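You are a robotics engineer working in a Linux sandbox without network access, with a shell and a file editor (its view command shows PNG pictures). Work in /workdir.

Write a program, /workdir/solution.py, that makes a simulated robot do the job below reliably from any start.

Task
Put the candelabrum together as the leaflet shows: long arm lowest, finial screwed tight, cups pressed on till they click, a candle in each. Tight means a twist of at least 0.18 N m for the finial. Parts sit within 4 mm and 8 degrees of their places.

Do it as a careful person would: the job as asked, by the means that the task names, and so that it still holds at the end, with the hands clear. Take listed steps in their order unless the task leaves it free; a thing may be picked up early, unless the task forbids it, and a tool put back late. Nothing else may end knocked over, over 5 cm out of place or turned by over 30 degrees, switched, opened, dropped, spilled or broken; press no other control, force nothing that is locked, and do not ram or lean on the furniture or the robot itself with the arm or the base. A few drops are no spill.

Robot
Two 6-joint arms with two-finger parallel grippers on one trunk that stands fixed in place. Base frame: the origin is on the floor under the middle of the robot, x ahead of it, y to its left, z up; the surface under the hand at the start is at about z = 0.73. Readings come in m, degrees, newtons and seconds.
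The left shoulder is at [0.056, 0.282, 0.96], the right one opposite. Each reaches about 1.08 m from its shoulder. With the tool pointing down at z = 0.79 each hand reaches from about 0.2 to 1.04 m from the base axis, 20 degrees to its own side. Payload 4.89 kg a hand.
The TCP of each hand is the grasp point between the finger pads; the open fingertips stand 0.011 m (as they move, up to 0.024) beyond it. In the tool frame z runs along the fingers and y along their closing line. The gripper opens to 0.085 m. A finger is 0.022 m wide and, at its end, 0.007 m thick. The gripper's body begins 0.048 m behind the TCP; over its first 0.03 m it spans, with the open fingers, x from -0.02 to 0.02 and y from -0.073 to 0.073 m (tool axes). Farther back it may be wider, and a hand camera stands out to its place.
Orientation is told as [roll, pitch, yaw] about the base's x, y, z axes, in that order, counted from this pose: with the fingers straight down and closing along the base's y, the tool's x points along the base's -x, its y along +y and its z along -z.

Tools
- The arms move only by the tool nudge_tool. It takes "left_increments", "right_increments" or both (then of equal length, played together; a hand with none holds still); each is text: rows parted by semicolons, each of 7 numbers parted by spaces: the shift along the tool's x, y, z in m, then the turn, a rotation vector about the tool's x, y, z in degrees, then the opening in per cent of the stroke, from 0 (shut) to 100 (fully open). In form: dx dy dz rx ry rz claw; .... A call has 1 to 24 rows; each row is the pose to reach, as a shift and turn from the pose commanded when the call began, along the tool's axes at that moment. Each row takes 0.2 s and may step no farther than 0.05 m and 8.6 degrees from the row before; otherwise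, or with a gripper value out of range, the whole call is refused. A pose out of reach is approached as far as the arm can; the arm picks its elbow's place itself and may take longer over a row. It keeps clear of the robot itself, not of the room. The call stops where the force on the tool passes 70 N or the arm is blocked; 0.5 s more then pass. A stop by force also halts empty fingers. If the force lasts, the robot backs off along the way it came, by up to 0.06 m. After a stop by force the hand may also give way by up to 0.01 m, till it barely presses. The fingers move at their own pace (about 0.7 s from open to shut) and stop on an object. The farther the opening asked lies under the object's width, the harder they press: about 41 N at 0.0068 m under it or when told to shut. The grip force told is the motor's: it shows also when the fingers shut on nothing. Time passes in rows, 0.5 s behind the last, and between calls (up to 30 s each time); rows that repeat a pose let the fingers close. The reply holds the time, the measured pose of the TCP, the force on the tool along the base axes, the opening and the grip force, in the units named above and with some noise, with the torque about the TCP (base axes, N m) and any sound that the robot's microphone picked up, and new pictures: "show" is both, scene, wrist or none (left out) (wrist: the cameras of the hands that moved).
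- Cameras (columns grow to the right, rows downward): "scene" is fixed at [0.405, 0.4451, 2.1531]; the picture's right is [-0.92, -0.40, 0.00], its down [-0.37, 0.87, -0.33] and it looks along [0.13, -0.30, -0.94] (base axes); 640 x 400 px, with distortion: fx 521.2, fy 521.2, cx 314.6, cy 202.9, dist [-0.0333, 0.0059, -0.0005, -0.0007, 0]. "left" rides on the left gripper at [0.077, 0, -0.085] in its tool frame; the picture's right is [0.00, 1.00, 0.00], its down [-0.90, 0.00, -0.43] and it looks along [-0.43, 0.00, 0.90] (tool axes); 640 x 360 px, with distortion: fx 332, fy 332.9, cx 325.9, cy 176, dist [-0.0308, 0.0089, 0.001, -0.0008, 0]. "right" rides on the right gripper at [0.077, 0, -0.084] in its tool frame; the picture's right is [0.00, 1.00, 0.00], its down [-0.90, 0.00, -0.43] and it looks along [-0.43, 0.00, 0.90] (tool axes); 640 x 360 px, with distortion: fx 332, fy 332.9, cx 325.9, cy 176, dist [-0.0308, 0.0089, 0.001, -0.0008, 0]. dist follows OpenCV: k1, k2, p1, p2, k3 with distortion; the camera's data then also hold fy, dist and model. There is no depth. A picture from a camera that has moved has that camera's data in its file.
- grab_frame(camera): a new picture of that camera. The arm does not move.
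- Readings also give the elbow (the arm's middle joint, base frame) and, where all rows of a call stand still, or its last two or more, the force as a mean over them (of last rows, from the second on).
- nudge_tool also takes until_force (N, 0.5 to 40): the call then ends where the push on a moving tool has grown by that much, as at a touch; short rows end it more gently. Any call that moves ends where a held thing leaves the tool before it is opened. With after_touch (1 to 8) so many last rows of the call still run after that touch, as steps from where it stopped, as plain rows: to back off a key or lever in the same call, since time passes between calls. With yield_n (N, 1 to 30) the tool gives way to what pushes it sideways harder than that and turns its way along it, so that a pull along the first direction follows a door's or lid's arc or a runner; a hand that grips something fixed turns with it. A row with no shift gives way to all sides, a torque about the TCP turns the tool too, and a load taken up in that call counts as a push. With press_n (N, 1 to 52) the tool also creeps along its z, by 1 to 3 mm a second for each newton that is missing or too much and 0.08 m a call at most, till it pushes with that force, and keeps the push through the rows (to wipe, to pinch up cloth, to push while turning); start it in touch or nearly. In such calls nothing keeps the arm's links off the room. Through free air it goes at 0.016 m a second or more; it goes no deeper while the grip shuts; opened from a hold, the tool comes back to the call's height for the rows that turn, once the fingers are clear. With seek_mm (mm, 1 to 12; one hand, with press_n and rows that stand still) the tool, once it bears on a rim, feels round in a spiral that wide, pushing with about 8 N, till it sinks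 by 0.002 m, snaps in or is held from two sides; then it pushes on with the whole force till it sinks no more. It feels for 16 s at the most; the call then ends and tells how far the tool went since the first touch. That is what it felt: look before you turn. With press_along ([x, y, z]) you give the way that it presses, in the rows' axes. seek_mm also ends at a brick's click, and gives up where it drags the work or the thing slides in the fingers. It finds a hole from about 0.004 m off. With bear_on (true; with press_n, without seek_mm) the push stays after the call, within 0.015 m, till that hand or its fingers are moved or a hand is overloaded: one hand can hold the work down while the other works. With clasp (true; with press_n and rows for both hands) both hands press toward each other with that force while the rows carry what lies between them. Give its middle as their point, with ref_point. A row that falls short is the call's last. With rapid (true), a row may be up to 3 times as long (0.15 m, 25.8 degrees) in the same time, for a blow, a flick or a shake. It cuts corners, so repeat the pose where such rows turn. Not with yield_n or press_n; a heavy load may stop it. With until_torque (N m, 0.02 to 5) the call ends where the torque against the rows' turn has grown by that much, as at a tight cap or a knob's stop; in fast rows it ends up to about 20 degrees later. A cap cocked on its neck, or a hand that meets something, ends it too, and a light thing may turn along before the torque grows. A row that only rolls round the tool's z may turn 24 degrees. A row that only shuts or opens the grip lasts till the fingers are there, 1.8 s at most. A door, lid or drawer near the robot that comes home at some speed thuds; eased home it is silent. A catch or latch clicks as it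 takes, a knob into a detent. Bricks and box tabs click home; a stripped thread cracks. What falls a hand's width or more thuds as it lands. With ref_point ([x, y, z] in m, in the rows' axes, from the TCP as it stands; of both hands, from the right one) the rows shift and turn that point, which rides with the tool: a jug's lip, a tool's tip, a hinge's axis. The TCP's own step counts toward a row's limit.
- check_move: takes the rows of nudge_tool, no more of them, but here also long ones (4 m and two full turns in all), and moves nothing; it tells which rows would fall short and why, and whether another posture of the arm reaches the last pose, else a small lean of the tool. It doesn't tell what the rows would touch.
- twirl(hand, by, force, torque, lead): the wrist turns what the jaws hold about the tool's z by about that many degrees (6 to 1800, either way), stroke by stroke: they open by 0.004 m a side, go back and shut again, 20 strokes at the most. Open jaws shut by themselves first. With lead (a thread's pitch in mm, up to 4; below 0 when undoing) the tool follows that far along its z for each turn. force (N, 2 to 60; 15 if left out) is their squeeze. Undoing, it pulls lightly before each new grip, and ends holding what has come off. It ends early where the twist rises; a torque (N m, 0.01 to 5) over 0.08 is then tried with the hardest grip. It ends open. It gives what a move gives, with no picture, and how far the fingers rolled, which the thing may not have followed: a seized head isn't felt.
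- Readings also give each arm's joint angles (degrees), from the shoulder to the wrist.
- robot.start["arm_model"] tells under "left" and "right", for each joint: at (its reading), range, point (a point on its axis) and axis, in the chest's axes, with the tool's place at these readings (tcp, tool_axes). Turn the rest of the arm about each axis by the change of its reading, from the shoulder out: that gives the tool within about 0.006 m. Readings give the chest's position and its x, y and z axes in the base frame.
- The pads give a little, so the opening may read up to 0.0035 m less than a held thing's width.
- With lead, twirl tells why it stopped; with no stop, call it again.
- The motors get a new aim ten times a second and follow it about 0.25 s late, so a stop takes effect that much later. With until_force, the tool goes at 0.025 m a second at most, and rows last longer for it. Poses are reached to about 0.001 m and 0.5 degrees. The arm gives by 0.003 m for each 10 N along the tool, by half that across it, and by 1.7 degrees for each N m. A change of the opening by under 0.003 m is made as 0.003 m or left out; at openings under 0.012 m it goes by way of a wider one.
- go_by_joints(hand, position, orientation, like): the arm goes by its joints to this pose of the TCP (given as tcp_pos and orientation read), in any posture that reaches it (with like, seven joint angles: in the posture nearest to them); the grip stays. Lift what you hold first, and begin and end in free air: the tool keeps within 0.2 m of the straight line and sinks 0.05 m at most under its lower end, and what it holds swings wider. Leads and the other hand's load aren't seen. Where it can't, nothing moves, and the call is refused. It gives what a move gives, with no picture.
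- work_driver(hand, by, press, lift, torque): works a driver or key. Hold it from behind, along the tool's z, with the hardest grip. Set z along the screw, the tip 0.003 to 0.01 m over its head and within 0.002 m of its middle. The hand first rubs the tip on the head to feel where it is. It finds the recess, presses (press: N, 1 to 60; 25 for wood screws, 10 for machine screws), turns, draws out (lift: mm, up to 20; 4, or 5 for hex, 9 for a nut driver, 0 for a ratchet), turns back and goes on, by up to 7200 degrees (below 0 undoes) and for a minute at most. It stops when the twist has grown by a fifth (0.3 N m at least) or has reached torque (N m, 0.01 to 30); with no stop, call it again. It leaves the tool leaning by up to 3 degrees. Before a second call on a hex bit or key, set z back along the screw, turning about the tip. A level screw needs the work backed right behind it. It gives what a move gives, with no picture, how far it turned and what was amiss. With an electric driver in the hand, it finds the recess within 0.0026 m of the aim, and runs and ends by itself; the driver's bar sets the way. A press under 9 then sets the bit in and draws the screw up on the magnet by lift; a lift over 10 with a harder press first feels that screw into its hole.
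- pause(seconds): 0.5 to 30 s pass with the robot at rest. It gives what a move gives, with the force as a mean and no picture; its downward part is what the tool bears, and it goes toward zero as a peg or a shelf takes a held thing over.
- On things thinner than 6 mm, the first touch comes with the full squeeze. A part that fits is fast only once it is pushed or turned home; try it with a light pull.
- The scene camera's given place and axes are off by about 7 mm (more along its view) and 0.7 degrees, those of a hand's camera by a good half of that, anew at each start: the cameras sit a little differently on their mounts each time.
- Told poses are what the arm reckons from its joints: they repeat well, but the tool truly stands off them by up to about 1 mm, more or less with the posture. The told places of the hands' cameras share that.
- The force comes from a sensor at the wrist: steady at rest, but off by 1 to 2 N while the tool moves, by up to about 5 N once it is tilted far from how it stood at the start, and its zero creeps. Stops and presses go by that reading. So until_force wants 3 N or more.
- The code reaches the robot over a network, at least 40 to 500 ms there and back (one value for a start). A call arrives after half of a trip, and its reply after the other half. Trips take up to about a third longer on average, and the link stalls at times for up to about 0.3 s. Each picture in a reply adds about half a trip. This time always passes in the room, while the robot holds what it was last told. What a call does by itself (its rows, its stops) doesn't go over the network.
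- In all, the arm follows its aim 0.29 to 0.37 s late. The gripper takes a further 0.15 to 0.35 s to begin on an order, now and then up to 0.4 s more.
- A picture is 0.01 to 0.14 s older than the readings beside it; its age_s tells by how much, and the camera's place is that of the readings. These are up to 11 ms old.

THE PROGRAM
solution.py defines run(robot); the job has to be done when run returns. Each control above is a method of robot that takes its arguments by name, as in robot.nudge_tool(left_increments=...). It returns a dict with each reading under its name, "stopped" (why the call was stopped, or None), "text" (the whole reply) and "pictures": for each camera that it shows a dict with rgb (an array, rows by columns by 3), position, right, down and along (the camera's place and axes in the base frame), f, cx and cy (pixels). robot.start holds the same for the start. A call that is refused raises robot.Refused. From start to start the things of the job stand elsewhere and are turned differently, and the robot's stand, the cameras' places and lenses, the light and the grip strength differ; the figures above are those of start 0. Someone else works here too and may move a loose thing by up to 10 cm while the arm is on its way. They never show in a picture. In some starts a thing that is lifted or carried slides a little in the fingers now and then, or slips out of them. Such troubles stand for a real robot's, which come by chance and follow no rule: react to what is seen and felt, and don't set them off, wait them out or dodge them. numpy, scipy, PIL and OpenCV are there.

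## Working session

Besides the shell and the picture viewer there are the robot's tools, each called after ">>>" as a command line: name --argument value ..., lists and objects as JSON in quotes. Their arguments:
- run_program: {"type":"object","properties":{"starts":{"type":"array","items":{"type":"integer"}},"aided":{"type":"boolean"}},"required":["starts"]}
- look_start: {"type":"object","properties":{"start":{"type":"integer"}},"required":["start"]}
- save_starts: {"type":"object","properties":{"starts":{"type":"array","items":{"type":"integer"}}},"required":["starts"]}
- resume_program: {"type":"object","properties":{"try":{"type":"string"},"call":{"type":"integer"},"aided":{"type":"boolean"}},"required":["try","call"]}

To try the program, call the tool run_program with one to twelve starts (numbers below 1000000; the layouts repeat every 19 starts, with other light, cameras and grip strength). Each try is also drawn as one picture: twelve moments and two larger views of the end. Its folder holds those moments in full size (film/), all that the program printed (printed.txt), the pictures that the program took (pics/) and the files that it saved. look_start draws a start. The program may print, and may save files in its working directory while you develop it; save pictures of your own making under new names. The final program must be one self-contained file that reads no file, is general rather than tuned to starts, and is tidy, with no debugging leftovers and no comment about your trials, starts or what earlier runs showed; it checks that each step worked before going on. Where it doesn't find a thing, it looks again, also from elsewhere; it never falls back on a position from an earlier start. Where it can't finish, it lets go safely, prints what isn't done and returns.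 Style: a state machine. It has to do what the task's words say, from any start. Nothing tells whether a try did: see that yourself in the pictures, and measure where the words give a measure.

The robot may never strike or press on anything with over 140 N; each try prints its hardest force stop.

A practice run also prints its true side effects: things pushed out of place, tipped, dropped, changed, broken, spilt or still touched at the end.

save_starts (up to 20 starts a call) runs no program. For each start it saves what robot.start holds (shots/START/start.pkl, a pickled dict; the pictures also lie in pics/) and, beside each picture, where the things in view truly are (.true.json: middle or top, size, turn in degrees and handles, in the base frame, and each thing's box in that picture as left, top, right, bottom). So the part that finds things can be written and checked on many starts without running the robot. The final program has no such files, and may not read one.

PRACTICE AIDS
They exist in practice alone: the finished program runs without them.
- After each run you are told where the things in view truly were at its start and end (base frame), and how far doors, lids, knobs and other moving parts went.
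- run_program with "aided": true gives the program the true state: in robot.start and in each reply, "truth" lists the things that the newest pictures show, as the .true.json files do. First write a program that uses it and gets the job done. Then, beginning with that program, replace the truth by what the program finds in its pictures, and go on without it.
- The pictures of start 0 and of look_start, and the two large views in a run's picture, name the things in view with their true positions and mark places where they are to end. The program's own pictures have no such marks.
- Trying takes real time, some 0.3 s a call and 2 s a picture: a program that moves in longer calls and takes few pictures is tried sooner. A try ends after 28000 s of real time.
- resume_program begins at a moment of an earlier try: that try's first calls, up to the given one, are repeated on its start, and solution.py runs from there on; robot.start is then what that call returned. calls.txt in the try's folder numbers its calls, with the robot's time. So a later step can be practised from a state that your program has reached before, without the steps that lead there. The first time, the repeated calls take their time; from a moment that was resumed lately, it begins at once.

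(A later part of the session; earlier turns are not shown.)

```bash
cd /workdir && for s in 203 205 208 211; do echo == $s; grep -E "found|PLAN drip|seen drip|TROUB" runs/019_start$s/log.txt | python3 -c "
import sys,re
for l in sys.stdin:
    if 'found' in l: print('found',re.findall(r\"\('drip pan', ([\d.]+), (\d+)\)\",l))
    else: print(l[:150].rstrip())
" | head -16; done
```

```text
== 203
found [('0.91', '3'), ('0.89', '4'), ('0.83', '5'), ('0.8', '4')]
PLAN drip pan tilt 5 right cost 1.3 [542.7 85.5 764.1] yaw 60 lean -5 -> seat [766.6 -91.8 859.0]
   v69 seen drip pan 0.86 [543.5 87.2 751.8] tilt 0 err [0.8 1.7 0.7] tilt 5/0 -> err [0.5 1.2 0.8] tilt 0/0
PLAN drip pan tilt 3 right cost 1.3 [536.0 151.8 763.9] yaw 60 lean -2 -> seat [764.5 -216.9 834.4]
   v76 seen drip pan 0.88 [536.7 152.6 751.8] tilt 0 err [-0.0 1.0 0.9] tilt 6/0 -> err [-0.3 0.6 0.8] tilt 0/0
PLAN drip pan tilt 4 left cost 1.2 [530.0 218.4 764.4] yaw -45 lean -2 -> seat [653.7 -38.6 834.6]
   v83 seen drip pan 0.82 [530.9 216.9 754.6] tilt 176 err [0.9 -0.1 3.6] tilt 176/0 -> err [0.9 -0.1 3.6] tilt 176/0
PLAN drip pan tilt 4 left cost 1.3 [523.8 284.5 763.8] yaw -45 lean -2 -> seat [653.7 -38.6 834.6]
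   v85 seen drip pan 0.79 [523.7 283.2 751.8] tilt 0 err [0.9 -0.1 -0.0] tilt 1/0 -> err [0.7 0.2 0.8] tilt 0/0
!! TROUBLE #516 v91 CHOOSE no drip pan can be got at
found [('0.89', '2')]
PLAN drip pan tilt 2 left cost 1.2 [529.6 217.4 764.0] yaw -30 lean -1 -> seat [651.2 -164.6 858.1]
   v116 seen drip pan 0.81 [530.2 217.6 751.8] tilt 0 err [0.3 0.6 0.6] tilt 1/0 -> err [0.2 0.6 0.8] tilt 0/0
!! TROUBLE #842 v150 CARRY the cup cannot be put there as it now lies in the fingers
!! TROUBLE #842 v150 RECOVER there is no place to put the cup down
!! TROUBLE #842 v150 RECOVER there is no place to put the cup down
== 205
found [('0.88', '2'), ('0.87', '3'), ('0.85', '3'), ('0.83', '1')]
PLAN drip pan tilt 3 left cost 1.1 [476.7 414.5 763.7] yaw 60 lean 2 -> seat [639.1 72.5 858.9]
   v73 seen drip pan 0.85 [476.3 414.8 751.9] tilt 7 err [0.3 -0.2 0.9] tilt 7/0 -> err [0.3 -0.2 0.9] tilt 7/0
PLAN drip pan tilt 3 left cost 1.2 [514.6 220.1 764.6] yaw -45 lean 2 -> seat [615.6 -51.1 834.5]
   v80 seen drip pan 0.84 [514.8 219.3 754.4] tilt 175 err [0.8 -1.7 3.4] tilt 175/0 -> err [0.8 -1.7 3.4] tilt 175/0
PLAN drip pan tilt 1 left cost 1.2 [501.9 284.9 763.9] yaw -45 lean 0 -> seat [615.6 -51.1 834.5]
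   v82 seen drip pan 0.83 [502.1 284.0 754.5] tilt 176 err [1.1 -1.0 3.5] tilt 176/0 -> err [1.1 -1.0 3.5] tilt 176/0
PLAN drip pan tilt 2 left cost 1.2 [489.4 349.6 763.6] yaw 60 lean 2 -> seat [615.6 -51.1 834.5]
   v84 seen drip pan 0.86 [488.8 349.7 751.9] tilt 0 err [1.2 0.1 0.5] tilt 6/0 -> err [0.8 -0.3 0.9] tilt 0/0
!! TROUBLE #496 v90 CHOOSE no drip pan can be got at
found [('0.85', '1'), ('0.85', '2')]
PLAN drip pan tilt 1 left cost 1.0 [514.3 220.3 764.2] yaw -45 lean -1 -> seat [536.7 143.8 834.4]
   v115 seen drip pan 0.83 [515.0 219.6 754.7] tilt 175 err [1.0 -1.4 3.7] tilt 175/0 -> err [1.0 -1.4 3.7] tilt 175/0
PLAN drip pan tilt 2 left cost 1.0 [501.4 284.4 763.7] yaw -45 lean 0 -> seat [536.7 143.8 834.4]
   v117 seen drip pan 0.81 [502.2 284.2 754.8] tilt 176 err [1.2 -0.8 3.8] tilt 176/0 -> err [1.2 -0.8 3.8] tilt 176/0
!! TROUBLE #602 v118 CHOOSE no drip pan can be got at
== 208
found [('0.88', '2'), ('0.86', '4'), ('0.83', '2'), ('0.82', '1')]
PLAN drip pan tilt 2 right cost 1.3 [511.3 117.3 763.4] yaw 45 lean 2 -> seat [754.2 -186.8 834.3]
   v67 seen drip pan 0.87 [511.3 116.8 751.4] tilt 0 err [0.6 0.0 0.1] tilt 3/0 -> err [0.3 -0.2 0.4] tilt 0/0
PLAN drip pan tilt 1 left cost 1.3 [560.4 308.2 763.4] yaw 30 lean -1 -> seat [742.8 -62.4 858.1]
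   v74 seen drip pan 0.92 [561.0 308.3 751.4] tilt 0 err [0.3 0.4 0.9] tilt 5/0 -> err [-0.0 0.3 0.4] tilt 0/0
PLAN drip pan tilt 4 right cost 1.3 [528.1 181.6 763.6] yaw 45 lean 4 -> seat [635.6 -146.3 858.1]
   v81 seen drip pan 0.88 [528.1 180.5 751.4] tilt 0 err [1.5 0.8 -0.3] tilt 3/0 -> err [1.1 0.5 0.4] tilt 0/0
PLAN drip pan tilt 2 left cost 1.1 [543.5 244.3 763.2] yaw 15 lean -2 -> seat [624.4 -21.7 833.8]
   v88 seen drip pan 0.86 [544.9 244.3 755.1] tilt 175 err [0.9 0.3 4.1] tilt 175/0 -> err [0.9 0.3 4.1] tilt 175/0
!! TROUBLE #496 v89 CHOOSE no drip pan can be got at
found [('0.92', '2')]
PLAN drip pan tilt 2 left cost 1.1 [544.2 245.0 764.3] yaw 15 lean 2 -> seat [624.4 -21.5 833.2]
   v114 seen drip pan 0.88 [544.2 244.4 751.4] tilt 0 err [0.2 0.4 0.8] tilt 1/0 -> err [0.2 0.4 0.4] tilt 0/0
!! TROUBLE #653 v122 GRASP the fingers shut to 0 mm, which is not the cup's width
found []
!! TROUBLE #1042 v188 GRASP the cup slipped out of the right hand
== 211
found [('0.93', '2'), ('0.9', '3'), ('0.85', '3'), ('0.81', '4')]
PLAN drip pan tilt 2 left cost 1.2 [531.5 175.8 764.5] yaw -45 lean -1 -> seat [666.6 -38.0 858.5]
   v88 seen drip pan 0.86 [532.3 175.3 755.0] tilt 175 err [0.3 -1.7 4.0] tilt 175/0 -> err [0.3 -1.7 4.0] tilt 175/0
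PLAN drip pan tilt 4 left cost 1.3 [525.6 242.0 763.8] yaw -45 lean -2 -> seat [666.6 -38.0 858.5]
   v90 seen drip pan 0.86 [526.0 240.9 755.0] tilt 176 err [1.0 -1.1 4.0] tilt 176/0 -> err [1.0 -1.1 4.0] tilt 176/0
PLAN drip pan tilt 3 left cost 1.3 [519.2 307.5 763.9] yaw -45 lean -2 -> seat [666.6 -38.0 858.5]
   v92 seen drip pan 0.80 [519.7 306.8 756.0] tilt 175 err [0.7 -1.2 5.0] tilt 175/0 -> err [0.7 -1.2 5.0] tilt 175/0
PLAN drip pan tilt 3 right cost 1.5 [538.2 110.3 764.1] yaw 90 lean 2 -> seat [666.6 -38.0 858.5]
   v94 seen drip pan 0.81 [537.6 110.4 751.9] tilt 0 err [-0.6 0.6 -0.9] tilt 5/0 -> err [-0.4 -0.6 0.9] tilt 0/0
!! TROUBLE #521 v100 CHOOSE no drip pan can be got at
found [('0.89', '2'), ('0.87', '1'), ('0.86', '1')]
PLAN drip pan tilt 2 right cost 1.2 [531.3 175.2 764.5] yaw 60 lean -2 -> seat [611.2 -151.1 834.1]
   v125 seen drip pan 0.88 [531.7 176.1 751.9] tilt 0 err [-0.0 -0.5 0.9] tilt 6/0 -> err [-0.3 -0.9 0.9] tilt 0/0
PLAN drip pan tilt 1 left cost 1.1 [525.0 241.0 764.3] yaw -45 lean -0 -> seat [587.2 57.8 834.2]
   v132 seen drip pan 0.84 [526.0 241.3 755.4] tilt 175 err [1.0 -0.7 4.4] tilt 175/0 -> err [1.0 -0.7 4.4] tilt 175/0
PLAN drip pan tilt 1 left cost 1.2 [519.0 307.0 763.9] yaw -45 lean -1 -> seat [587.2 57.8 834.2]
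```

```bash
cd /workdir && ls && wc -l dev/p*.py dev/dbg.py && cat dev/p1_geom.py dev/p2_view.py
```

```text
__pycache__
build.sh
cal4.pkl
crop.py
dev
ed.py
ev_det.py
ev_held.py
mont.py
mounts.pkl
old
out.sh
pics
runs
shots
solution.py
start0
t1.py
t10.py
t11.py
t12.py
t13.py
t14.py
t2.py
t3.py
t4.py
t5.py
t6.py
t7.py
t8.py
t9.py
v
vt.py
  277 dev/p1_geom.py
  155 dev/p2_view.py
  145 dev/p3_parts.py
  239 dev/p4_fit.py
  238 dev/p5_hand.py
  358 dev/p6_plan.py
  486 dev/p7_job.py
   80 dev/dbg.py
 1978 total
"""Puts the candelabrum together: long arm, short arm, finial, drip pans, cups, candles.

The parts are found and measured by laying their outlines on the pictures of the hand cameras. The job runs as a
state machine (see Job); a step that fails its check leads to a fresh look over the table and a new plan."""

import bisect
import collections
import enum
import functools
import itertools
import math
import operator

import cv2
import numpy as np
from scipy.ndimage import gaussian_filter1d
from scipy.spatial import cKDTree
from scipy.spatial.distance import cdist
from scipy.spatial.transform import Rotation

MM = 0.001
EX, EY, EZ = np.eye(3)
POINTING_DOWN = np.diag([-1.0, 1.0, -1.0])


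# ---------------------------------------------------------------- geometry

def norm(v):
    return math.hypot(*v)


def cross(a, b):
    return np.array([a[1] * b[2] - a[2] * b[1], a[2] * b[0] - a[0] * b[2], a[0] * b[1] - a[1] * b[0]])


def unit(v):
    v = np.asarray(v, float)
    return v / max(norm(v), 1e-12)


def flat(v):
    return np.array([v[0], v[1], 0.0])


def wrap(angle, period=360.0):
    return (angle + period / 2) % period - period / 2


def heading(v):
    return math.degrees(math.atan2(v[1], v[0]))


def toward(angle):
    return np.array([math.cos(math.radians(angle)), math.sin(math.radians(angle)), 0.0])


def angle_between(a, b):
    return math.degrees(math.atan2(norm(cross(a, b)), np.dot(a, b)))


def turn(axis, angle):
    return cv2.Rodrigues(unit(axis) * math.radians(angle))[0]


def shortest_turn(a, b):
    """The smallest rotation that takes direction a to direction b."""
    axis = cross(a, b)
    if norm(axis) < 1e-9:
        axis = axes_along(a)[:, 0]
    return turn(axis, angle_between(a, b))


def axes_along(z, x=None):
    """Right-handed axes with the given z and an x as near to the given one as can be."""
    z = unit(z)
    if x is None:
        x = EX if abs(z[0]) < 0.8 else EY
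    x = unit(x - z * (z @ x))
    return np.column_stack([x, cross(z, x), z])


def tool_axes(yaw, lean=0.0):
    """Axes of a tool that points down and leans about its closing line; a lean above zero raises the camera."""
    return turn(EZ, yaw) @ POINTING_DOWN @ turn(EY, lean)


def lattice(*ranges):
    """All combinations of the given coordinates, one point a row."""
    return np.stack(np.meshgrid(*ranges, indexing="ij"), -1).reshape(-1, len(ranges))


class Pose:
    """A rigid transform: axes R and origin p."""

    def __init__(self, R=None, p=(0, 0, 0)):
        self.R = np.eye(3) if R is None else np.array(R, float)
        self.p = np.array(p, float)

    def __matmul__(self, other):
        return Pose(self.R @ other.R, self.R @ other.p + self.p)

    def __call__(self, points):
        return np.asarray(points, float) @ self.R.T + self.p

    def inverse(self):
        return Pose(self.R.T, -self.R.T @ self.p)

    def shifted(self, by):
        return Pose(self.R, self.p + by)

    def raised(self, by):
        return self.shifted(EZ * by)

    def turned(self, R, about):
        return Pose(R @ self.R, R @ (self.p - about) + about)

    def stepped(self, step):
        """Moved by a shift and a rotation vector, both in its own axes."""
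        return self @ Pose(cv2.Rodrigues(np.array(step[3:], float))[0], step[:3])

    def step_to(self, other):
        d = self.inverse() @ other
        return np.r_[d.p, Rotation.from_matrix(d.R).as_rotvec()]

    x = property(lambda self: self.R[:, 0])
    y = property(lambda self: self.R[:, 1])
    z = property(lambda self: self.R[:, 2])


class Shape:
    """A solid as a union of cone frusta and boxes, with the edges that can show in a picture.

    It is built in millimetres and kept in metres."""

    SMOOTH, CREASE, SUNK = range(3)

    def __init__(self, colour="brass", spacing=1.0):
        self.colour, self.spacing = colour, spacing * MM
        self.cones, self.boxes = [], []
        self.edges, self.limbs = [], []

    def ring(self, centre, radius, sort=CREASE):
        n = max(12, round(2 * math.pi * radius * MM / self.spacing))
        t = np.arange(n) * 2 * math.pi / n
        radial = np.c_[np.cos(t), np.sin(t), np.zeros(n)]
        points = (np.array(centre) + radius * radial) * MM
        self.edges.append(np.c_[points, np.cross(EZ, radial), np.full(n, sort)])
        return self

    def line(self, a, b):
        a, b = np.array(a) * MM, np.array(b) * MM
        n = max(2, round(norm(b - a) / self.spacing))
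        points = a + np.outer((np.arange(n) + 0.5) / n, b - a)
        self.edges.append(np.c_[points, np.tile(unit(b - a), (n, 1)), np.full(n, self.CREASE)])
        return self

    def square(self, half_x, half_y, z, centre=(0, 0)):
        corners = [(centre[0] + i * half_x, centre[1] + j * half_y, z)
                   for i, j in ((1, 1), (-1, 1), (-1, -1), (1, -1))]
        for k in range(4):
            self.line(corners[k - 1], corners[k])
        return self

    def cone(self, a, b, r0, r1):
        a, b = np.array(a) * MM, np.array(b) * MM
        length = norm(b - a)
        n = max(1, round(length / self.spacing))
        self.limbs.append(np.c_[np.full(n, len(self.cones)), (np.arange(n) + 0.5) / n * length])
        self.cones.append(np.r_[a, unit(b - a), length, r0 * MM, (r1 - r0) * MM / length])
        return self

    def lathe(self, profile, x=0.0, creases=()):
        """A turned solid from (radius, height) pairs; creases lists the pairs that show as edges."""
        for (r0, z0), (r1, z1) in zip(profile, profile[1:]):
            if z1 > z0:
                self.cone((x, 0, z0), (x, 0, z1), r0, r1)
        for k, (r, z) in enumerate(profile):
            self.ring((x, 0, z), r, self.CREASE if k in creases else self.SMOOTH)
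        return self

    def tube(self, path, radius):
        for a, b in zip(path, path[1:]):
            self.cone(a, b, radius, radius)
        return self

    def box(self, corner, opposite):
        low, high = np.minimum(corner, opposite), np.maximum(corner, opposite)
        self.boxes.append(np.array([low, high]) * MM)
        half, centre = (high - low) / 2, (high + low) / 2
        self.square(half[0], half[1], low[2], centre).square(half[0], half[1], high[2], centre)
        for x, y in itertools.product((low[0], high[0]), (low[1], high[1])):
            self.line((x, y, low[2]), (x, y, high[2]))
        return self

    def done(self):
        self.cones = np.array(self.cones).reshape(-1, 9)
        self.boxes = np.array(self.boxes).reshape(-1, 2, 3)
        self.edges = np.vstack(self.edges)
        self.limbs = np.vstack(self.limbs) if self.limbs else np.zeros((0, 2))
        self.corners = np.array([lattice(*box.T) for box in self.boxes]).reshape(-1, 8, 3)
        self.hull = np.vstack([self.edges[:, :3], *self.corners])
        self.low, self.high = self.hull.min(0), self.hull.max(0)
        return self

    def distance(self, points):
        """About how far each point lies outside the solid; zero inside it."""
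        nearest = np.full(len(points), np.inf)
        for cone in self.cones:
            o, (length, r0, slope) = points - cone[:3], cone[6:]
            along = o @ cone[3:6]
            within = np.clip(along, 0, length)
            radial = np.sqrt(np.abs((o * o).sum(1) - along * along)) - r0 - slope * within
            nearest = np.minimum(nearest, np.hypot(np.maximum(radial, 0), along - within))
        for low, high in self.boxes:
            outside = np.maximum(np.abs(points - (low + high) / 2) - (high - low) / 2, 0)
            nearest = np.minimum(nearest, np.sqrt(np.einsum("ij,ij->i", outside, outside)))
        return nearest

    def entry(self, eye, rays):
        """How far along each unit ray from the eye the solid begins; inf where it misses."""
        nearest = np.full(len(rays), np.inf)
        with np.errstate(all="ignore"):
            if len(self.cones):
                base, axis = self.cones[:, :3], self.cones[:, 3:6]
                length, r0, slope = self.cones[:, 6:].T
                o = eye - base
                oz, dz = (o * axis).sum(1), rays @ axis.T
                ra, rb = r0 + slope * oz, slope * dz
                a = 1 - dz * dz - rb * rb
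                b = rays @ o.T - oz * dz - ra * rb
                c = (o * o).sum(1) - oz * oz - ra * ra
                ends = -oz / dz, (length - oz) / dz
                t0, t1 = np.minimum(*ends), np.maximum(*ends)
                wall = (-b - np.sqrt(b * b - a * c)) / a
                t = np.where((a * t0 + 2 * b) * t0 + c <= 0, t0,
                             np.where((wall >= t0) & (wall <= t1), wall, np.inf))
                nearest = np.where(t > 0, t, np.inf).min(1)
            for low, high in self.boxes:
                ends = (low - eye) / rays, (high - eye) / rays
                t0, t1 = np.minimum(*ends).max(1), np.maximum(*ends).min(1)
                nearest = np.minimum(nearest, np.where((t0 <= t1) & (t0 > 0), t0, np.inf))
        return nearest

    def edges_from(self, eye):
        """Rows of point, tangent and sort: the fixed edges and the limbs of the cones."""
        cone, s = self.cones[self.limbs[:, 0].astype(int)], self.limbs[:, 1:]
        base, axis, r0, slope = cone[:, :3], cone[:, 3:6], cone[:, 7:8], cone[:, 8:9]
        o = eye - base
        oz = (o * axis).sum(1, keepdims=True)
        u = o - oz * axis
        rho = np.linalg.norm(u, axis=1, keepdims=True) + 1e-9
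        cos = (r0 + slope * oz) / rho
        real = np.abs(cos[:, 0]) < 1
        rows = [self.edges]
        for side in (-1, 1):
            radial = (cos * u + side * np.sqrt(np.abs(1 - cos * cos)) * np.cross(axis, u)) / rho
            points = base + s * axis + (r0 + slope * s) * radial
            rows.append(np.c_[points, axis + slope * radial, np.full(len(s), self.SMOOTH)][real])
        return np.vstack(rows)

    def seen_from(self, eye, stride=1):
        """The edge points that show from the eye, the way across each, and which are on the outline."""
        rows = self.edges_from(eye)[::stride]
        points, sort = rows[:, :3], rows[:, 6]
        depth = np.linalg.norm(points - eye, axis=1)
        sight = (points - eye) / depth[:, None]
        across = np.cross(sight, rows[:, 3:6])
        size = np.linalg.norm(across, axis=1)
        across /= size[:, None] + 1e-9
        slant = across * (0.08 * MM / depth[:, None])
        one, other = self.entry(eye, sight + slant), self.entry(eye, sight - slant)
        outline = np.isfinite(one) != np.isfinite(other)
        across[np.isfinite(one)] *= -1
        crease = (sort == self.CREASE) & (np.maximum(one, other) > depth - 0.4 * MM)
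        sunk = (sort == self.SUNK) & (sight[:, 2] < -0.65)
        keep = (outline | crease | sunk) & (size > 0.2)
        return points[keep], across[keep], outline[keep]


# ---------------------------------------------------------------- pictures

def ramp(values, low, high):
    return np.clip((values - low) / (high - low), 0, 1).astype(np.float32)


def sample(image, pixels):
    """Bilinear samples of an image at an array of (column, row) pairs."""
    pixels = np.asarray(pixels, np.float32)
    count = pixels.size // 2
    width = 256 + count // 16384
    grid = np.zeros((count // width + 1, width, 2), np.float32)
    grid.reshape(-1, 2)[:count] = pixels.reshape(-1, 2)
    out = cv2.remap(image, grid, None, cv2.INTER_LINEAR, borderMode=cv2.BORDER_REPLICATE)
    return out.reshape((-1,) + image.shape[2:])[:count].reshape(pixels.shape[:-1] + image.shape[2:])


class Camera:
    """A hand's camera. Its mount is the correction to the place that the robot tells."""

    def __init__(self):
        self.mount = Pose()
        self.calibrated = False


class View:
    """One undistorted picture of a hand's camera, with the tool's pose and opening at the time."""

    def __init__(self, picture, camera, tool, opening):
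        self.camera, self.tool, self.opening = camera, tool, opening
        u, _, vt = np.linalg.svd(np.column_stack([picture[k] for k in ("right", "down", "along")]))
        self.told = Pose(u @ vt, picture["position"])
        self.K = np.array([[picture["f"], 0, picture["cx"]],
                           [0, picture.get("fy", picture["f"]), picture["cy"]], [0, 0, 1.0]])
        raw = np.asarray(picture["rgb"], np.float32)
        self.size = raw.shape[1::-1]
        lens = np.array(picture.get("dist", np.zeros(5)), float)
        grid = cv2.initUndistortRectifyMap(self.K, lens, None, self.K, self.size, cv2.CV_32FC1)
        straight = cv2.remap(raw, *grid, cv2.INTER_CUBIC, borderMode=cv2.BORDER_REPLICATE)
        self.rgb = cv2.GaussianBlur(straight, (0, 0), 0.6)
        self.maps = self.materials()
        self.least_drop = 0.0
        self.mask_fingers()

    @property
    def pose(self):
        return self.told @ self.camera.mount

    def mask_fingers(self):
        """Marks where the picture shows the room: neither the fingers nor the border."""
        fingers = np.zeros(self.size[::-1], np.uint8)
        for corners in gripper_shape(round(self.opening / MM)).corners[:10]:
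            outline = cv2.convexHull(np.round(self.project(self.tool(corners))).astype(np.int32))
            cv2.fillConvexPoly(fingers, outline, 1)
        margin = 5 if self.camera.calibrated else 45
        self.free = 1 - cv2.dilate(fingers, np.ones((margin, margin), np.uint8)).astype(np.float32)
        self.free[[0, 1, -2, -1]] = self.free[:, [0, 1, -2, -1]] = 0

    def mask_load(self, thing):
        """Marks the part in the fingers as hiding the room."""
        points = thing.cloud
        radii = 4 * MM * self.K[0, 0] / np.linalg.norm(points - self.pose.p, axis=1)
        for (u, v), radius in zip(self.project(points), radii):
            cv2.circle(self.free, (round(u), round(v)), round(radius), 0, -1)

    def materials(self):
        """Maps from 0 to 1 of how much each pixel looks like each material."""
        some = self.rgb.reshape(-1, 3)[::11]
        top, low = some.max(1), some.min(1)
        grey = some[(top > 50) & (top < 230) & (top - low < 0.3 * top)]
        if len(grey) < 50:
            grey = np.full((1, 3), 120.0)
        white = np.median(grey / grey[:, 1:2], axis=0)
        r, g, b = cv2.split((self.rgb / white).astype(np.float32))
        yellow, red = (g - b) / (g + b + 8), (r - g) / (r + g + 8)
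        light = g / float(np.median(grey[:, 1]))
        glare = ramp(self.rgb[..., :2].min(2), 215, 245)
        soft = cv2.GaussianBlur(yellow, (0, 0), 0.8)
        brass = np.maximum(ramp(yellow, 0.10, 0.36) * ramp(yellow - red, -0.05, 0.1), glare)
        table = ramp(-np.abs(soft), -0.08, -0.05) * ramp(-np.abs(red), -0.09, -0.06) * ramp(light, 0.35, 0.5)
        plain = table * (cv2.dilate(brass, np.ones((21, 21), np.uint8)) < 0.5)
        lit, share = (cv2.blur(layer, (91, 91)) for layer in (plain * light, plain))
        shine = ramp(light * (share + 0.02) / (lit + 0.02), 1.2, 1.45)
        return {"brass": brass, "table": table, "brass or shine": np.maximum(brass, shine),
                "black": 1 - ramp(light, 0.25, 0.85),
                "wax": ramp(soft * np.clip(light, 1, 1.6), 0.022, 0.062) * ramp(-soft, -0.26, -0.17)
                * ramp(-red, -0.15, -0.08) * ramp(light, 0.3, 0.5),
                "felt": ramp(red - yellow, 0.08, 0.16)}

    def project(self, points):
        q = self.pose.inverse()(points)
        xy = np.clip(q[..., :2] / np.maximum(q[..., 2:], 1e-3), -3, 3)
        return xy * self.K.diagonal()[:2] + self.K[:2, 2]

    def rays(self, pixels):
        xy = (np.asarray(pixels, float) - self.K[:2, 2]) / self.K.diagonal()[:2]
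        d = np.concatenate([xy, np.ones(xy.shape[:-1] + (1,))], -1) @ self.pose.R.T
        return d / np.linalg.norm(d, axis=-1, keepdims=True)

    def shows(self, pixels):
        return sample(self.free, pixels) > 0.99


class Contour:
    """The edge points of a shape that a view shows, with their pixels and outward normals."""

    def __init__(self, shape, pose, view, others=(), on_fingers=False):
        self.shape, self.view = shape, view
        eye = view.pose.p
        self.scale = view.K[0, 0] / norm(eye - pose((shape.low + shape.high) / 2))
        stride = max(1, round(2.5 / (self.scale * shape.spacing)))
        points, across, outline = shape.seen_from(pose.inverse()(eye), stride)
        points, across = pose(points), across @ pose.R.T
        pixels = view.project(points)
        keep = view.shows(pixels) | on_fingers
        depth = np.linalg.norm(points - eye, axis=1)
        beside = points + across * MM - eye
        beside /= np.linalg.norm(beside, axis=1, keepdims=True)
        for other, place in others:
            line = place((other.low + other.high) / 2) - eye
            near = keep & (np.linalg.norm(np.cross(beside, line), axis=1) < norm(other.high - other.low) / 2)
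            if near.any():
                hit = other.entry(place.inverse()(eye), beside[near] @ place.R)
                keep[near] &= hit > depth[near] - 3 * MM
                outline[near] &= np.isinf(hit) | (other.colour != shape.colour)
        self.points, self.pixels, self.outline = points[keep], pixels[keep], outline[keep]
        normals = view.project(self.points + across[keep] * 1e-4) - self.pixels
        self.normals = normals / (np.linalg.norm(normals, axis=1, keepdims=True) + 1e-12)

    def measure(self, span, view=None):
        """How far along each normal the picture's edge lies (pixels), and how much to trust it."""
        view = view or self.view
        steps = np.arange(-round(2 * span) - 5, round(2 * span) + 6) / 2
        line = self.pixels[:, None] + steps[:, None] * self.normals[:, None]
        rgb = sample(view.rgb, line)
        slope = np.linalg.norm(rgb[:, 6:-4] - rgb[:, 4:-6], axis=2)
        like = sample(view.maps[self.shape.colour.replace("brass", "brass or shine")], line)
        drop = np.clip((like[:, 2:-8] - like[:, 10:] + like[:, :-10] - like[:, 9:-1]) / 2, view.least_drop, 1)
        strength = slope / (slope + 12) * np.where(self.outline[:, None], drop, 0.4)
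        offsets = steps[5:-5]
        strength[:, [0, -1]] = 0
        strength[:, 1:-1] *= (slope[:, 1:-1] >= slope[:, :-2]) & (slope[:, 1:-1] > slope[:, 2:])
        best = np.clip((strength * np.exp(-0.5 * (offsets / span) ** 2)).argmax(1), 1, len(offsets) - 2)
        rows = np.arange(len(best))
        a, b, c = (slope[rows, best + k] for k in (-1, 0, 1))
        found = offsets[best] + np.clip(0.25 * (c - a) / np.maximum(2 * b - a - c, 1e-6), -0.25, 0.25)
        return found, np.where(strength[rows, best] > 0.08, strength[rows, best], 0)

    def sensitivity(self):
        """How each offset changes with a shift of its point, in the camera's axes; and the points there."""
        q = self.view.pose.inverse()(self.points)
        g = self.normals * self.view.K.diagonal()[:2] / q[:, 2:]
        return np.c_[g, -(g * q[:, :2]).sum(1) / q[:, 2]], q
```

```bash
cd /workdir && cat dev/p3_parts.py dev/p4_fit.py
```

```text
# ---------------------------------------------------------------- the gripper and the parts

CAMERA_IN_TOOL = Pose(np.column_stack([EY, unit([-0.903, 0, -0.429]), unit([-0.429, 0, 0.903])]),
                      [0.078, 0, -0.085])
FULL_OPENING = 0.085


def fingertip(opening):
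    """How far the fingertips stand beyond the TCP."""
    return math.sqrt(0.057 ** 2 - (opening / 2 - 0.0052) ** 2) - 0.0327


@functools.lru_cache(maxsize=None)
def gripper_shape(opening_mm):
    """The gripper with its camera and the wrist, in the tool's frame."""
    half, tip = opening_mm / 2, fingertip(opening_mm * MM) / MM
    shape = Shape("black", spacing=12)
    finger = [(11, half, half + 7, tip - 38, tip),
              (9, half + 6, half + 14, tip - 38, tip - 5),
              (15, half, half + 18, tip - 48, tip - 34),
              (15, half, half + 36, tip - 58, tip - 41),
              (20, 0.4 * half + 5, half / 2 + 55, -56, tip - 56),
              (20, 0, 73, -82, -48)]
    for side, (x, y0, y1, z0, z1) in itertools.product((-1, 1), finger):
        shape.box((-x, side * y0, z0), (x, side * y1, z1))
    shape.box((-16, -44, -104), (16, 44, -82)).box((-58, -17, -120), (-31, 17, -83))
    shape.box((62, -17, -117), (100, 17, -83)).box((36, -7, -130), (70, 7, -103))
    return shape.lathe([(65, -300), (65, -195), (40, -175), (40, -103)]).done()


def pad_shape(opening_mm):
    """The finger pads, with only those edges that stand against the room."""
    half, tip = opening_mm / 2 + 0.15, fingertip(opening_mm * MM) / MM - 0.15
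    shape = Shape("black")
    for side in (-1, 1):
        shape.box((-11.1, side * half, tip - 37), (11.1, side * (half + 6.6), tip))
    shape.edges = []
    for y in (-half, half):
        shape.line((-7, y, tip), (7, y, tip)).line((-11.1, y, tip - 4), (-11.1, y, tip - 30))
    return shape.done()


class Kind:
    """A sort of part. Its frame has z along its axis and the origin in its bottom face. Sizes are given in mm.

    rests: the ways it may lie, each a tilt about its y axis and the step of the headings to try.
    floor: how high over the table it is likely to lie.
    width, squeeze: its width between the fingers, and the opening that is asked for to hold it.
    holds: the grips, best first, each a height on its axis and how far the fingertips reach past that point.
    rights: the tilt from which it comes to stand upright when it is let go."""

    def __init__(self, name, pieces, rests=(), floor=4, width=0, squeeze=0, holds=(), rights=10):
        self.name, self.pieces, self.rests, self.rights = name, [p.done() for p in pieces], rests, rights
        self.floor, self.width, self.squeeze = floor * MM, width * MM, squeeze * MM
        self.holds = np.array(holds) * MM
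        self.flanges = []
        self.hull = np.vstack([piece.hull for piece in self.pieces])
        low, high = self.hull.min(0), self.hull.max(0)
        self.middle, self.radius = (low + high) / 2, norm(high - low) / 2

    @property
    def round(self):
        return not self.flanges

    def distance(self, points):
        return np.min([piece.distance(points) for piece in self.pieces], axis=0)

    def cloud(self):
        """Points all over the part."""
        low, high = self.hull.min(0), self.hull.max(0)
        grid = lattice(*(np.linspace(a, b, round((b - a) / (5 * MM)) + 1) for a, b in zip(low, high)))
        return np.vstack([grid[self.distance(grid) < 0.5 * MM], self.hull[::4]])


class Thing:
    """A part and where it is."""

    def __init__(self, kind, pose, score=0.0):
        self.kind, self.pose, self.score = kind, pose, score

    @property
    def middle(self):
        return self.pose(self.kind.middle)

    @property
    def cloud(self):
        return self.pose(self.kind.cloud)

    @property
    def bottom(self):
        return float(self.pose(self.kind.hull)[:, 2].min())

    @property
    def tilt(self):
        return angle_between(self.pose.z, EZ)

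    @property
    def upright(self):
        return self.tilt < 25


def arm_kind(name, span, height):
    """A cross arm: a hub with a square hole and two rods that bend up to a flange and a peg."""
    shape = Shape().box((-15.7, -15.7, 0), (15.7, 15.7, 14)).square(6.9, 6.9, 14)
    for side in (-1, 1):
        bend = [(side * (span - 11.3 * (1 - math.sin(t))), 0, 7 + 11.3 * (1 - math.cos(t)))
                for t in np.radians([0, 30, 60, 90])]
        shape.tube([(side * 15.7, 0, 7), *bend, (side * span, 0, height - 22)], 4.4)
        shape.lathe([(6.3, height - 22), (11, height - 16), (11, height - 12), (3.9, height - 12),
                     (3.9, height - 1), (2.9, height)], side * span, creases=(2, 5))
    kind = Kind(name, [shape], [(0, 3), (12, 3)], width=32, holds=[(7, 5), (7, 2), (7, -1), (7, -3)])
    kind.flanges = [np.array([side * span, 0, height - 12]) * MM for side in (-1, 1)]
    return kind


FOOT = Kind("foot", [
    Shape("black").lathe([(65.3, 0), (65.8, 22), (59, 25.4)], creases=(1, 2)),
    Shape().lathe([(29.6, 25), (28.1, 30), (11, 37), (9, 43), (13.4, 50), (13.4, 53), (9, 60), (17.1, 66),
                   (17.1, 70.2)], creases=(1, 8))
    .box((-5.75, -5.75, 70), (5.75, 5.75, 97.5)).lathe([(3.9, 97.5), (3.9, 109), (3.1, 110)], creases=(2,))])
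SHANK = Shape().box((-5.75, -5.75, 70), (5.75, 5.75, 97.5)).done()
LONG_ARM = arm_kind("long arm", 105, 46)
SHORT_ARM = arm_kind("short arm", 68, 56)
FINIAL = Kind("finial", [
    Shape().lathe([(10.7, 0), (14.1, 4.5), (14.1, 15.6), (5.3, 23), (7.5, 29.5), (2.2, 41)])],
    [(0, 360), (90, 15), (113, 15)], width=28, holds=[(15, 11), (15, 7), (16, 4.5)], rights=20)
PAN = Kind("drip pan", [
    Shape().lathe([(14, 0), (22.7, 3), (22.7, 7)], creases=(0, 2))
    .ring((0, 0, 2.1), 13.2, Shape.SUNK).ring((0, 0, 2.1), 4.6, Shape.SUNK)],
    [(0, 360), (180, 360)], floor=12, width=45, squeeze=30, holds=[(5, 11), (5, 7), (5, 3.5)])
CUP = Kind("cup", [
    Shape().lathe([(9.4, 0), (9.4, 12), (14.4, 16), (14.4, 36)], creases=(0, 3))
    .ring((0, 0, 36), 12).ring((0, 0, 0), 4.6)],
    [(0, 360), (90, 15), (72, 15), (180, 360)], width=28.6, holds=[(28, 12), (28, 7), (28, 4.5), (20, 7)])
CANDLE = Kind("candle", [
    Shape("wax").lathe([(10.2, 0), (10.2, 30), (10.2, 50), (10.2, 70), (10.2, 89), (2.9, 99.5)])],
    [(0, 360), (90, 6)], width=20.2, squeeze=17, holds=[(62, 7), (62, 4)], rights=2)
LOOSE_KINDS = (LONG_ARM, SHORT_ARM, PAN, CUP, FINIAL, CANDLE)
PROPS = {CANDLE: Kind("candle holder", [Shape().lathe([(17, 0), (17, 20)])]),
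         PAN: Kind("pan stand", [Shape().lathe([(11, -10), (11, 0), (4, 0), (4, 6)])])}
BOARD_HEIGHT = 0.008
LEAFLET_WIDTH, LEAFLET_HEIGHT = 0.42, 0.275


# ---------------------------------------------------------------- finding and measuring parts

SEEN = 0.46


def contours(things, views, around=()):
    solids = [(piece, thing.pose) for thing in (*things, *around) for piece in thing.kind.pieces]
    own = sum(len(thing.kind.pieces) for thing in things)
    found = (Contour(*solids[k], view, solids[:k] + solids[k + 1:]) for view in views for k in range(own))
    return [contour for contour in found if len(contour.points)]


def agreement(things, views, around=()):
    """The share of the things' outline, as far as it is in view, that lies on an edge of the pictures."""
    good = total = 0.0
    for contour in contours(things, views, around):
        limit = max(1.2, 0.6 * MM * contour.scale)
        offsets, trust = contour.measure(2 * limit)
        weight = np.where(contour.outline, 1.0, 0.3)
        good += weight @ (ramp(trust, 0.05, 0.25) * np.exp(-0.5 * (offsets / limit) ** 2))
        total += weight.sum()
    return good / (total + 4)


def fit(things, views, give, spans, around=(), axes=np.eye(3), focus=None, camera=None):
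    """Moves the things, as one body, till their edges lie on those of the pictures.

    give is how far they may be off along and about the axes (mm, degrees), spans how far edges are
    sought in each round (mm). Edges near the focus count most. A camera's mount is fitted along with them."""
    mount_give = (4, 4, 4, 1, 1, 1) if camera else (1e-6,) * 6
    spread = np.r_[give, mount_give] * np.tile(np.repeat([MM, math.radians(1)], 3), 2)
    moved = np.zeros(12)
    for span in spans:
        pivot = things[0].middle if focus is None else focus
        seen = contours(things, views, around)
        pads = [Contour(pad_shape(v.opening / MM), v.tool, v, on_fingers=True) for v in views if camera]
        rows = []
        for contour in seen + pads:
            reach = max(1.5, span * MM * contour.scale)
            offsets, trust = contour.measure(reach)
            g, q = contour.sensitivity()
            pull = g @ contour.view.pose.R.T * (contour not in pads)
            if focus is not None:
                trust = trust / (1 + ((contour.points - focus) ** 2).sum(1) / (50 * MM) ** 2)
            rows.append(np.c_[pull @ axes, np.cross(contour.points - pivot, pull) @ axes, -g, -np.cross(q, g),
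                              offsets, trust, np.full(len(g), reach)])
        if not rows:
            break
        table = np.vstack(rows)
        J, (offsets, trust, reach) = table[:, :12] * spread, table[:, 12:].T
        step = np.zeros(12)
        for share in (1, 0.5, 0.3, 0.3):
            weight = 0.3 * trust / (1 + ((offsets - J @ step) / (share * reach)) ** 2) / (0.3 * reach)
            step = np.linalg.solve(J.T @ (J * weight[:, None]) + np.eye(12), J.T @ (weight * offsets) - moved)
        moved += step
        step *= spread
        R = cv2.Rodrigues(axes @ step[3:6])[0]
        for thing in things:
            thing.pose = thing.pose.turned(R, pivot).shifted(axes @ step[:3])
        if camera:
            camera.mount = camera.mount.stepped(step[6:])


class TopView:
    """Level slices through a region. Each cell tells how much it looks like a material in the views."""

    CELL, LAYER = 2 * MM, 4 * MM

    def __init__(self, views, centre, half_size):
        self.views, self.low = views, np.array(centre[:2]) - half_size
        self.size = tuple(np.ceil(2 * np.array(half_size) / self.CELL).astype(int))
        pixels = [lattice(np.arange(view.size[1]), np.arange(view.size[0]))[:, ::-1] for view in views]
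        self.weights = [(np.maximum(-view.rays(px)[:, 2], 0) ** 3).reshape(view.free.shape).astype(np.float32)
                        * view.free for view, px in zip(views, pixels)]
        self.slices = {}

    def slice(self, material, layer):
        if (material, layer) not in self.slices:
            total = np.zeros((*self.size[::-1], 2), np.float32)
            for view, weight in zip(self.views, self.weights):
                origin = np.r_[self.low, layer * self.LAYER] - view.pose.p
                warp = view.K @ view.pose.R.T @ np.column_stack([self.CELL * EX, self.CELL * EY, origin])
                total += cv2.warpPerspective(cv2.merge([view.maps[material] * weight, weight]), warp, self.size,
                                             flags=cv2.INTER_LINEAR | cv2.WARP_INVERSE_MAP)
            self.slices[material, layer] = total[..., 0] / (total[..., 1] + 0.02)
        return self.slices[material, layer]

    def mean(self, material, places, probes):
        """The mean, for each place (x, y), over the probes (shift in x and y, height)."""
        total = np.zeros(len(places))
        layers = np.round(probes[:, 2] / self.LAYER).astype(int)
        for layer in set(layers):
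            cells = (places[:, None] + probes[layers == layer, :2] - self.low) / self.CELL
            total += sample(self.slice(material, layer), cells).sum(1)
        return total / len(probes)

    def matches(self, kind, tilt, step, floor):
        """Likely poses of a part that rests so on this floor, with their scores, best first."""
        shape, rest = kind.pieces[0], turn(EY, tilt)
        middle = rest @ kind.middle
        lift = EZ * (floor - (kind.hull @ rest.T)[:, 2].min()) - flat(middle)
        points, across, outline = shape.seen_from(rest.T @ (middle + 10 * EZ))
        some = np.flatnonzero(outline)[::max(1, outline.sum() // 50)]
        inner, outer = ((points[some] + across[some] * by * MM) @ rest.T + lift for by in (-2.5, 3.5))
        core = inner[np.argsort(np.linalg.norm(inner[:, :2], axis=1))[:6]]
        layer = self.slice(shape.colour, round(core[:, 2].mean() / self.LAYER))
        reach = 2 * round(norm(core[0, :2]) / self.CELL) + 1
        near = cv2.blur(layer, (reach + 2, reach + 2)) > 0.25
        places = np.argwhere(near)[:, ::-1] * self.CELL + self.low
        if not len(places):
            return []
        yaws = range(0, 360, step)
        scores = np.array([self.mean(shape.colour, places, inner @ turn(EZ, yaw).T)
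                           - self.mean(shape.colour, places, outer @ turn(EZ, yaw).T) for yaw in yaws])
        found = []
        while len(found) < 12 and scores.max() > 0.25:
            k, at = np.unravel_index(scores.argmax(), scores.shape)
            spin = turn(EZ, yaws[k])
            found.append(Thing(kind, Pose(spin @ rest, spin @ lift + flat(places[at])), scores[k, at]))
            alike = np.abs(wrap(np.array(yaws) - yaws[k])) < 60
            scores[np.ix_(alike, np.linalg.norm(places - places[at], axis=1) < 0.7 * kind.radius)] = 0
        return found


def shank_heading(foot, views):
    """The heading of the square shank's faces that lays its edges best on those in the views."""
    yaws = np.arange(45, 135, 1.0)
    scores = np.zeros(len(yaws))
    for view in views:
        seen = Thing(FOOT, foot.pose)
        fit([seen], [view], (1.5, 1.5, 0.3, 0, 0, 0), (1.5, 1), focus=foot.pose([0, 0, 80 * MM]))
        for k, yaw in enumerate(yaws):
            contour = Contour(SHANK, Pose(turn(EZ, yaw), seen.pose.p), view)
            sides = [sample(view.rgb, contour.pixels + by * contour.normals) for by in (-0.8, 0.8)]
            slope = np.linalg.norm(sides[0] - sides[1], axis=1)
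            scores[k] += (slope / (slope + 25)).sum() / (len(slope) + 4)
    return float(yaws[np.argmax(gaussian_filter1d(scores, 2, mode="wrap"))])


def clearest(views, thing, count):
    """The views that show most of a thing, and from nearest."""
    points = thing.pose(thing.kind.hull[::len(thing.kind.hull) // 40])
    worth = [view.shows(view.project(points)).mean() ** 2 / norm(view.pose.p - thing.middle) ** 2 for view in views]
    return [views[k] for k in np.argsort(worth)[::-1][:count] if worth[k] > 0.15 * max(worth)]


def overlap(a, b):
    """Whether two things claim the same space."""
    if norm(a.middle - b.middle) > a.kind.radius + b.kind.radius:
        return False
    small, large = sorted((a, b), key=lambda thing: thing.kind.radius)
    return (large.kind.distance(large.pose.inverse()(small.cloud)) < MM).mean() > 0.1


def refine(thing, views, around):
    """Fits a loose part to the views that show it best and gives it its score."""
    best = clearest(views, thing, 4)
    fit([thing], best, (5, 5, 6, 8, 8, 8), (6, 4, 3, 2, 1.5, 1), around)
    thing.score = agreement([thing], best, around)


def detect(top, table, wanted, known, expected=()):
    """The loose parts that the views show at wanted places, apart from the known things."""
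    candidates = list(expected)
    for kind in LOOSE_KINDS:
        guesses = [thing for tilt, step in kind.rests for thing in top.matches(kind, tilt, step, table + kind.floor)]
        for thing in guesses:
            rivals = [other.score for other in guesses if norm(other.middle - thing.middle) < kind.radius]
            taken = any(overlap(thing, other) for other in known)
            if wanted(thing.middle) and thing.score > 0.55 * max(rivals) and not taken:
                candidates.append(thing)
    for thing in candidates:
        refine(thing, top.views, known)
    found = []
    for thing in sorted(candidates, key=lambda thing: -thing.score):
        plausible = thing.score > SEEN and wanted(thing.middle) and thing.bottom > table - 8 * MM
        if plausible and not any(overlap(thing, other) for other in (*known, *found)):
            found.append(thing)
    return found


def raised_points(views, table):
    """Points of pattern that stand well above the table, triangulated from pairs of views."""
    sift, matcher = cv2.SIFT_create(1000, contrastThreshold=0.025), cv2.BFMatcher()
    features = []
    for view in views:
        grey = cv2.normalize(view.rgb.mean(2), None, 0, 255, cv2.NORM_MINMAX, cv2.CV_8U)
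        keys, codes = sift.detectAndCompute(grey, view.free.astype(np.uint8))
        if len(keys) > 1:
            features.append((view.pose.p, view.rays([key.pt for key in keys]), codes))
    found = [np.zeros((0, 3))]
    for (a, rays_a, codes_a), (b, rays_b, codes_b) in itertools.combinations(features, 2):
        if not 0.05 < norm(a - b) < 0.35:
            continue
        pairs = [(m.queryIdx, m.trainIdx) for m, second in matcher.knnMatch(codes_a, codes_b, k=2)
                 if m.distance < 0.85 * second.distance]
        u, v = rays_a[[i for i, _ in pairs]], rays_b[[j for _, j in pairs]]
        normal = np.cross(u, v)
        size = np.linalg.norm(normal, axis=1) + 1e-9
        depth = (np.cross(b - a, v) * normal).sum(1) / size ** 2
        points = a + u * depth[:, None]
        found.append(points[(np.abs(normal @ (b - a)) < 2 * MM * size) & (size > 0.1) & (depth > 0.12)
                            & (points[:, 2] > table + 0.02)])
    return np.vstack(found)


def leaflet_points(views, table):
    """Points all over the leaflet, which stands like a tent with its print toward the robot; or None."""
    points = raised_points(views, table)
    if len(points) < 12:
        return None
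    chosen = np.zeros(len(points), bool)
    for a, b, c in points[np.random.default_rng(0).integers(len(points), size=(600, 3))]:
        normal = unit(np.cross(b - a, c - a))
        near = np.abs((points - a) @ normal) < 3 * MM
        if 0.1 < abs(normal[2]) < 0.8 and near.sum() > chosen.sum():
            chosen = near
    if chosen.sum() < 12:
        return None
    centre = np.median(points[chosen], axis=0)
    points = points[chosen & (np.linalg.norm(points - centre, axis=1) < 0.3)]
    centre = points.mean(0)
    normal = np.linalg.svd(points - centre, full_matrices=False)[2][2]
    along, slope = unit(np.cross(normal, EZ)), flat(normal) * -normal[2] / norm(flat(normal)) ** 2
    corner = centre + (table - centre[2]) * (slope + EZ) - along * LEAFLET_WIDTH / 2
    corner += along * np.percentile((points - centre) @ along, [2, 98]).mean()
    shifts = np.arange(-0.06, 0.06, MM)
    evidence = np.zeros(len(shifts))
    for view, side in itertools.product(views, (0, LEAFLET_WIDTH)):
        line = corner + np.outer(np.arange(0.01, 0.12, 0.005), slope + EZ)
        pixels = view.project(line[:, None] + np.outer(shifts + side, along))
        light = np.log(sample(view.rgb, pixels).mean(2) + 10)
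        evidence += (np.minimum(np.abs(np.gradient(light, axis=1)), 0.04) * view.shows(pixels)).sum(0)
    corner += along * shifts[np.argmax(gaussian_filter1d(evidence, 2))]
    s, h = lattice(np.linspace(0, LEAFLET_WIDTH, 43), np.arange(0, LEAFLET_HEIGHT, 0.01)).T
    base = corner + np.outer(s, along) + np.outer(h, EZ)
    return np.vstack([base + np.outer(h, slope), base + np.outer(2 * LEAFLET_HEIGHT - h, slope)])
```

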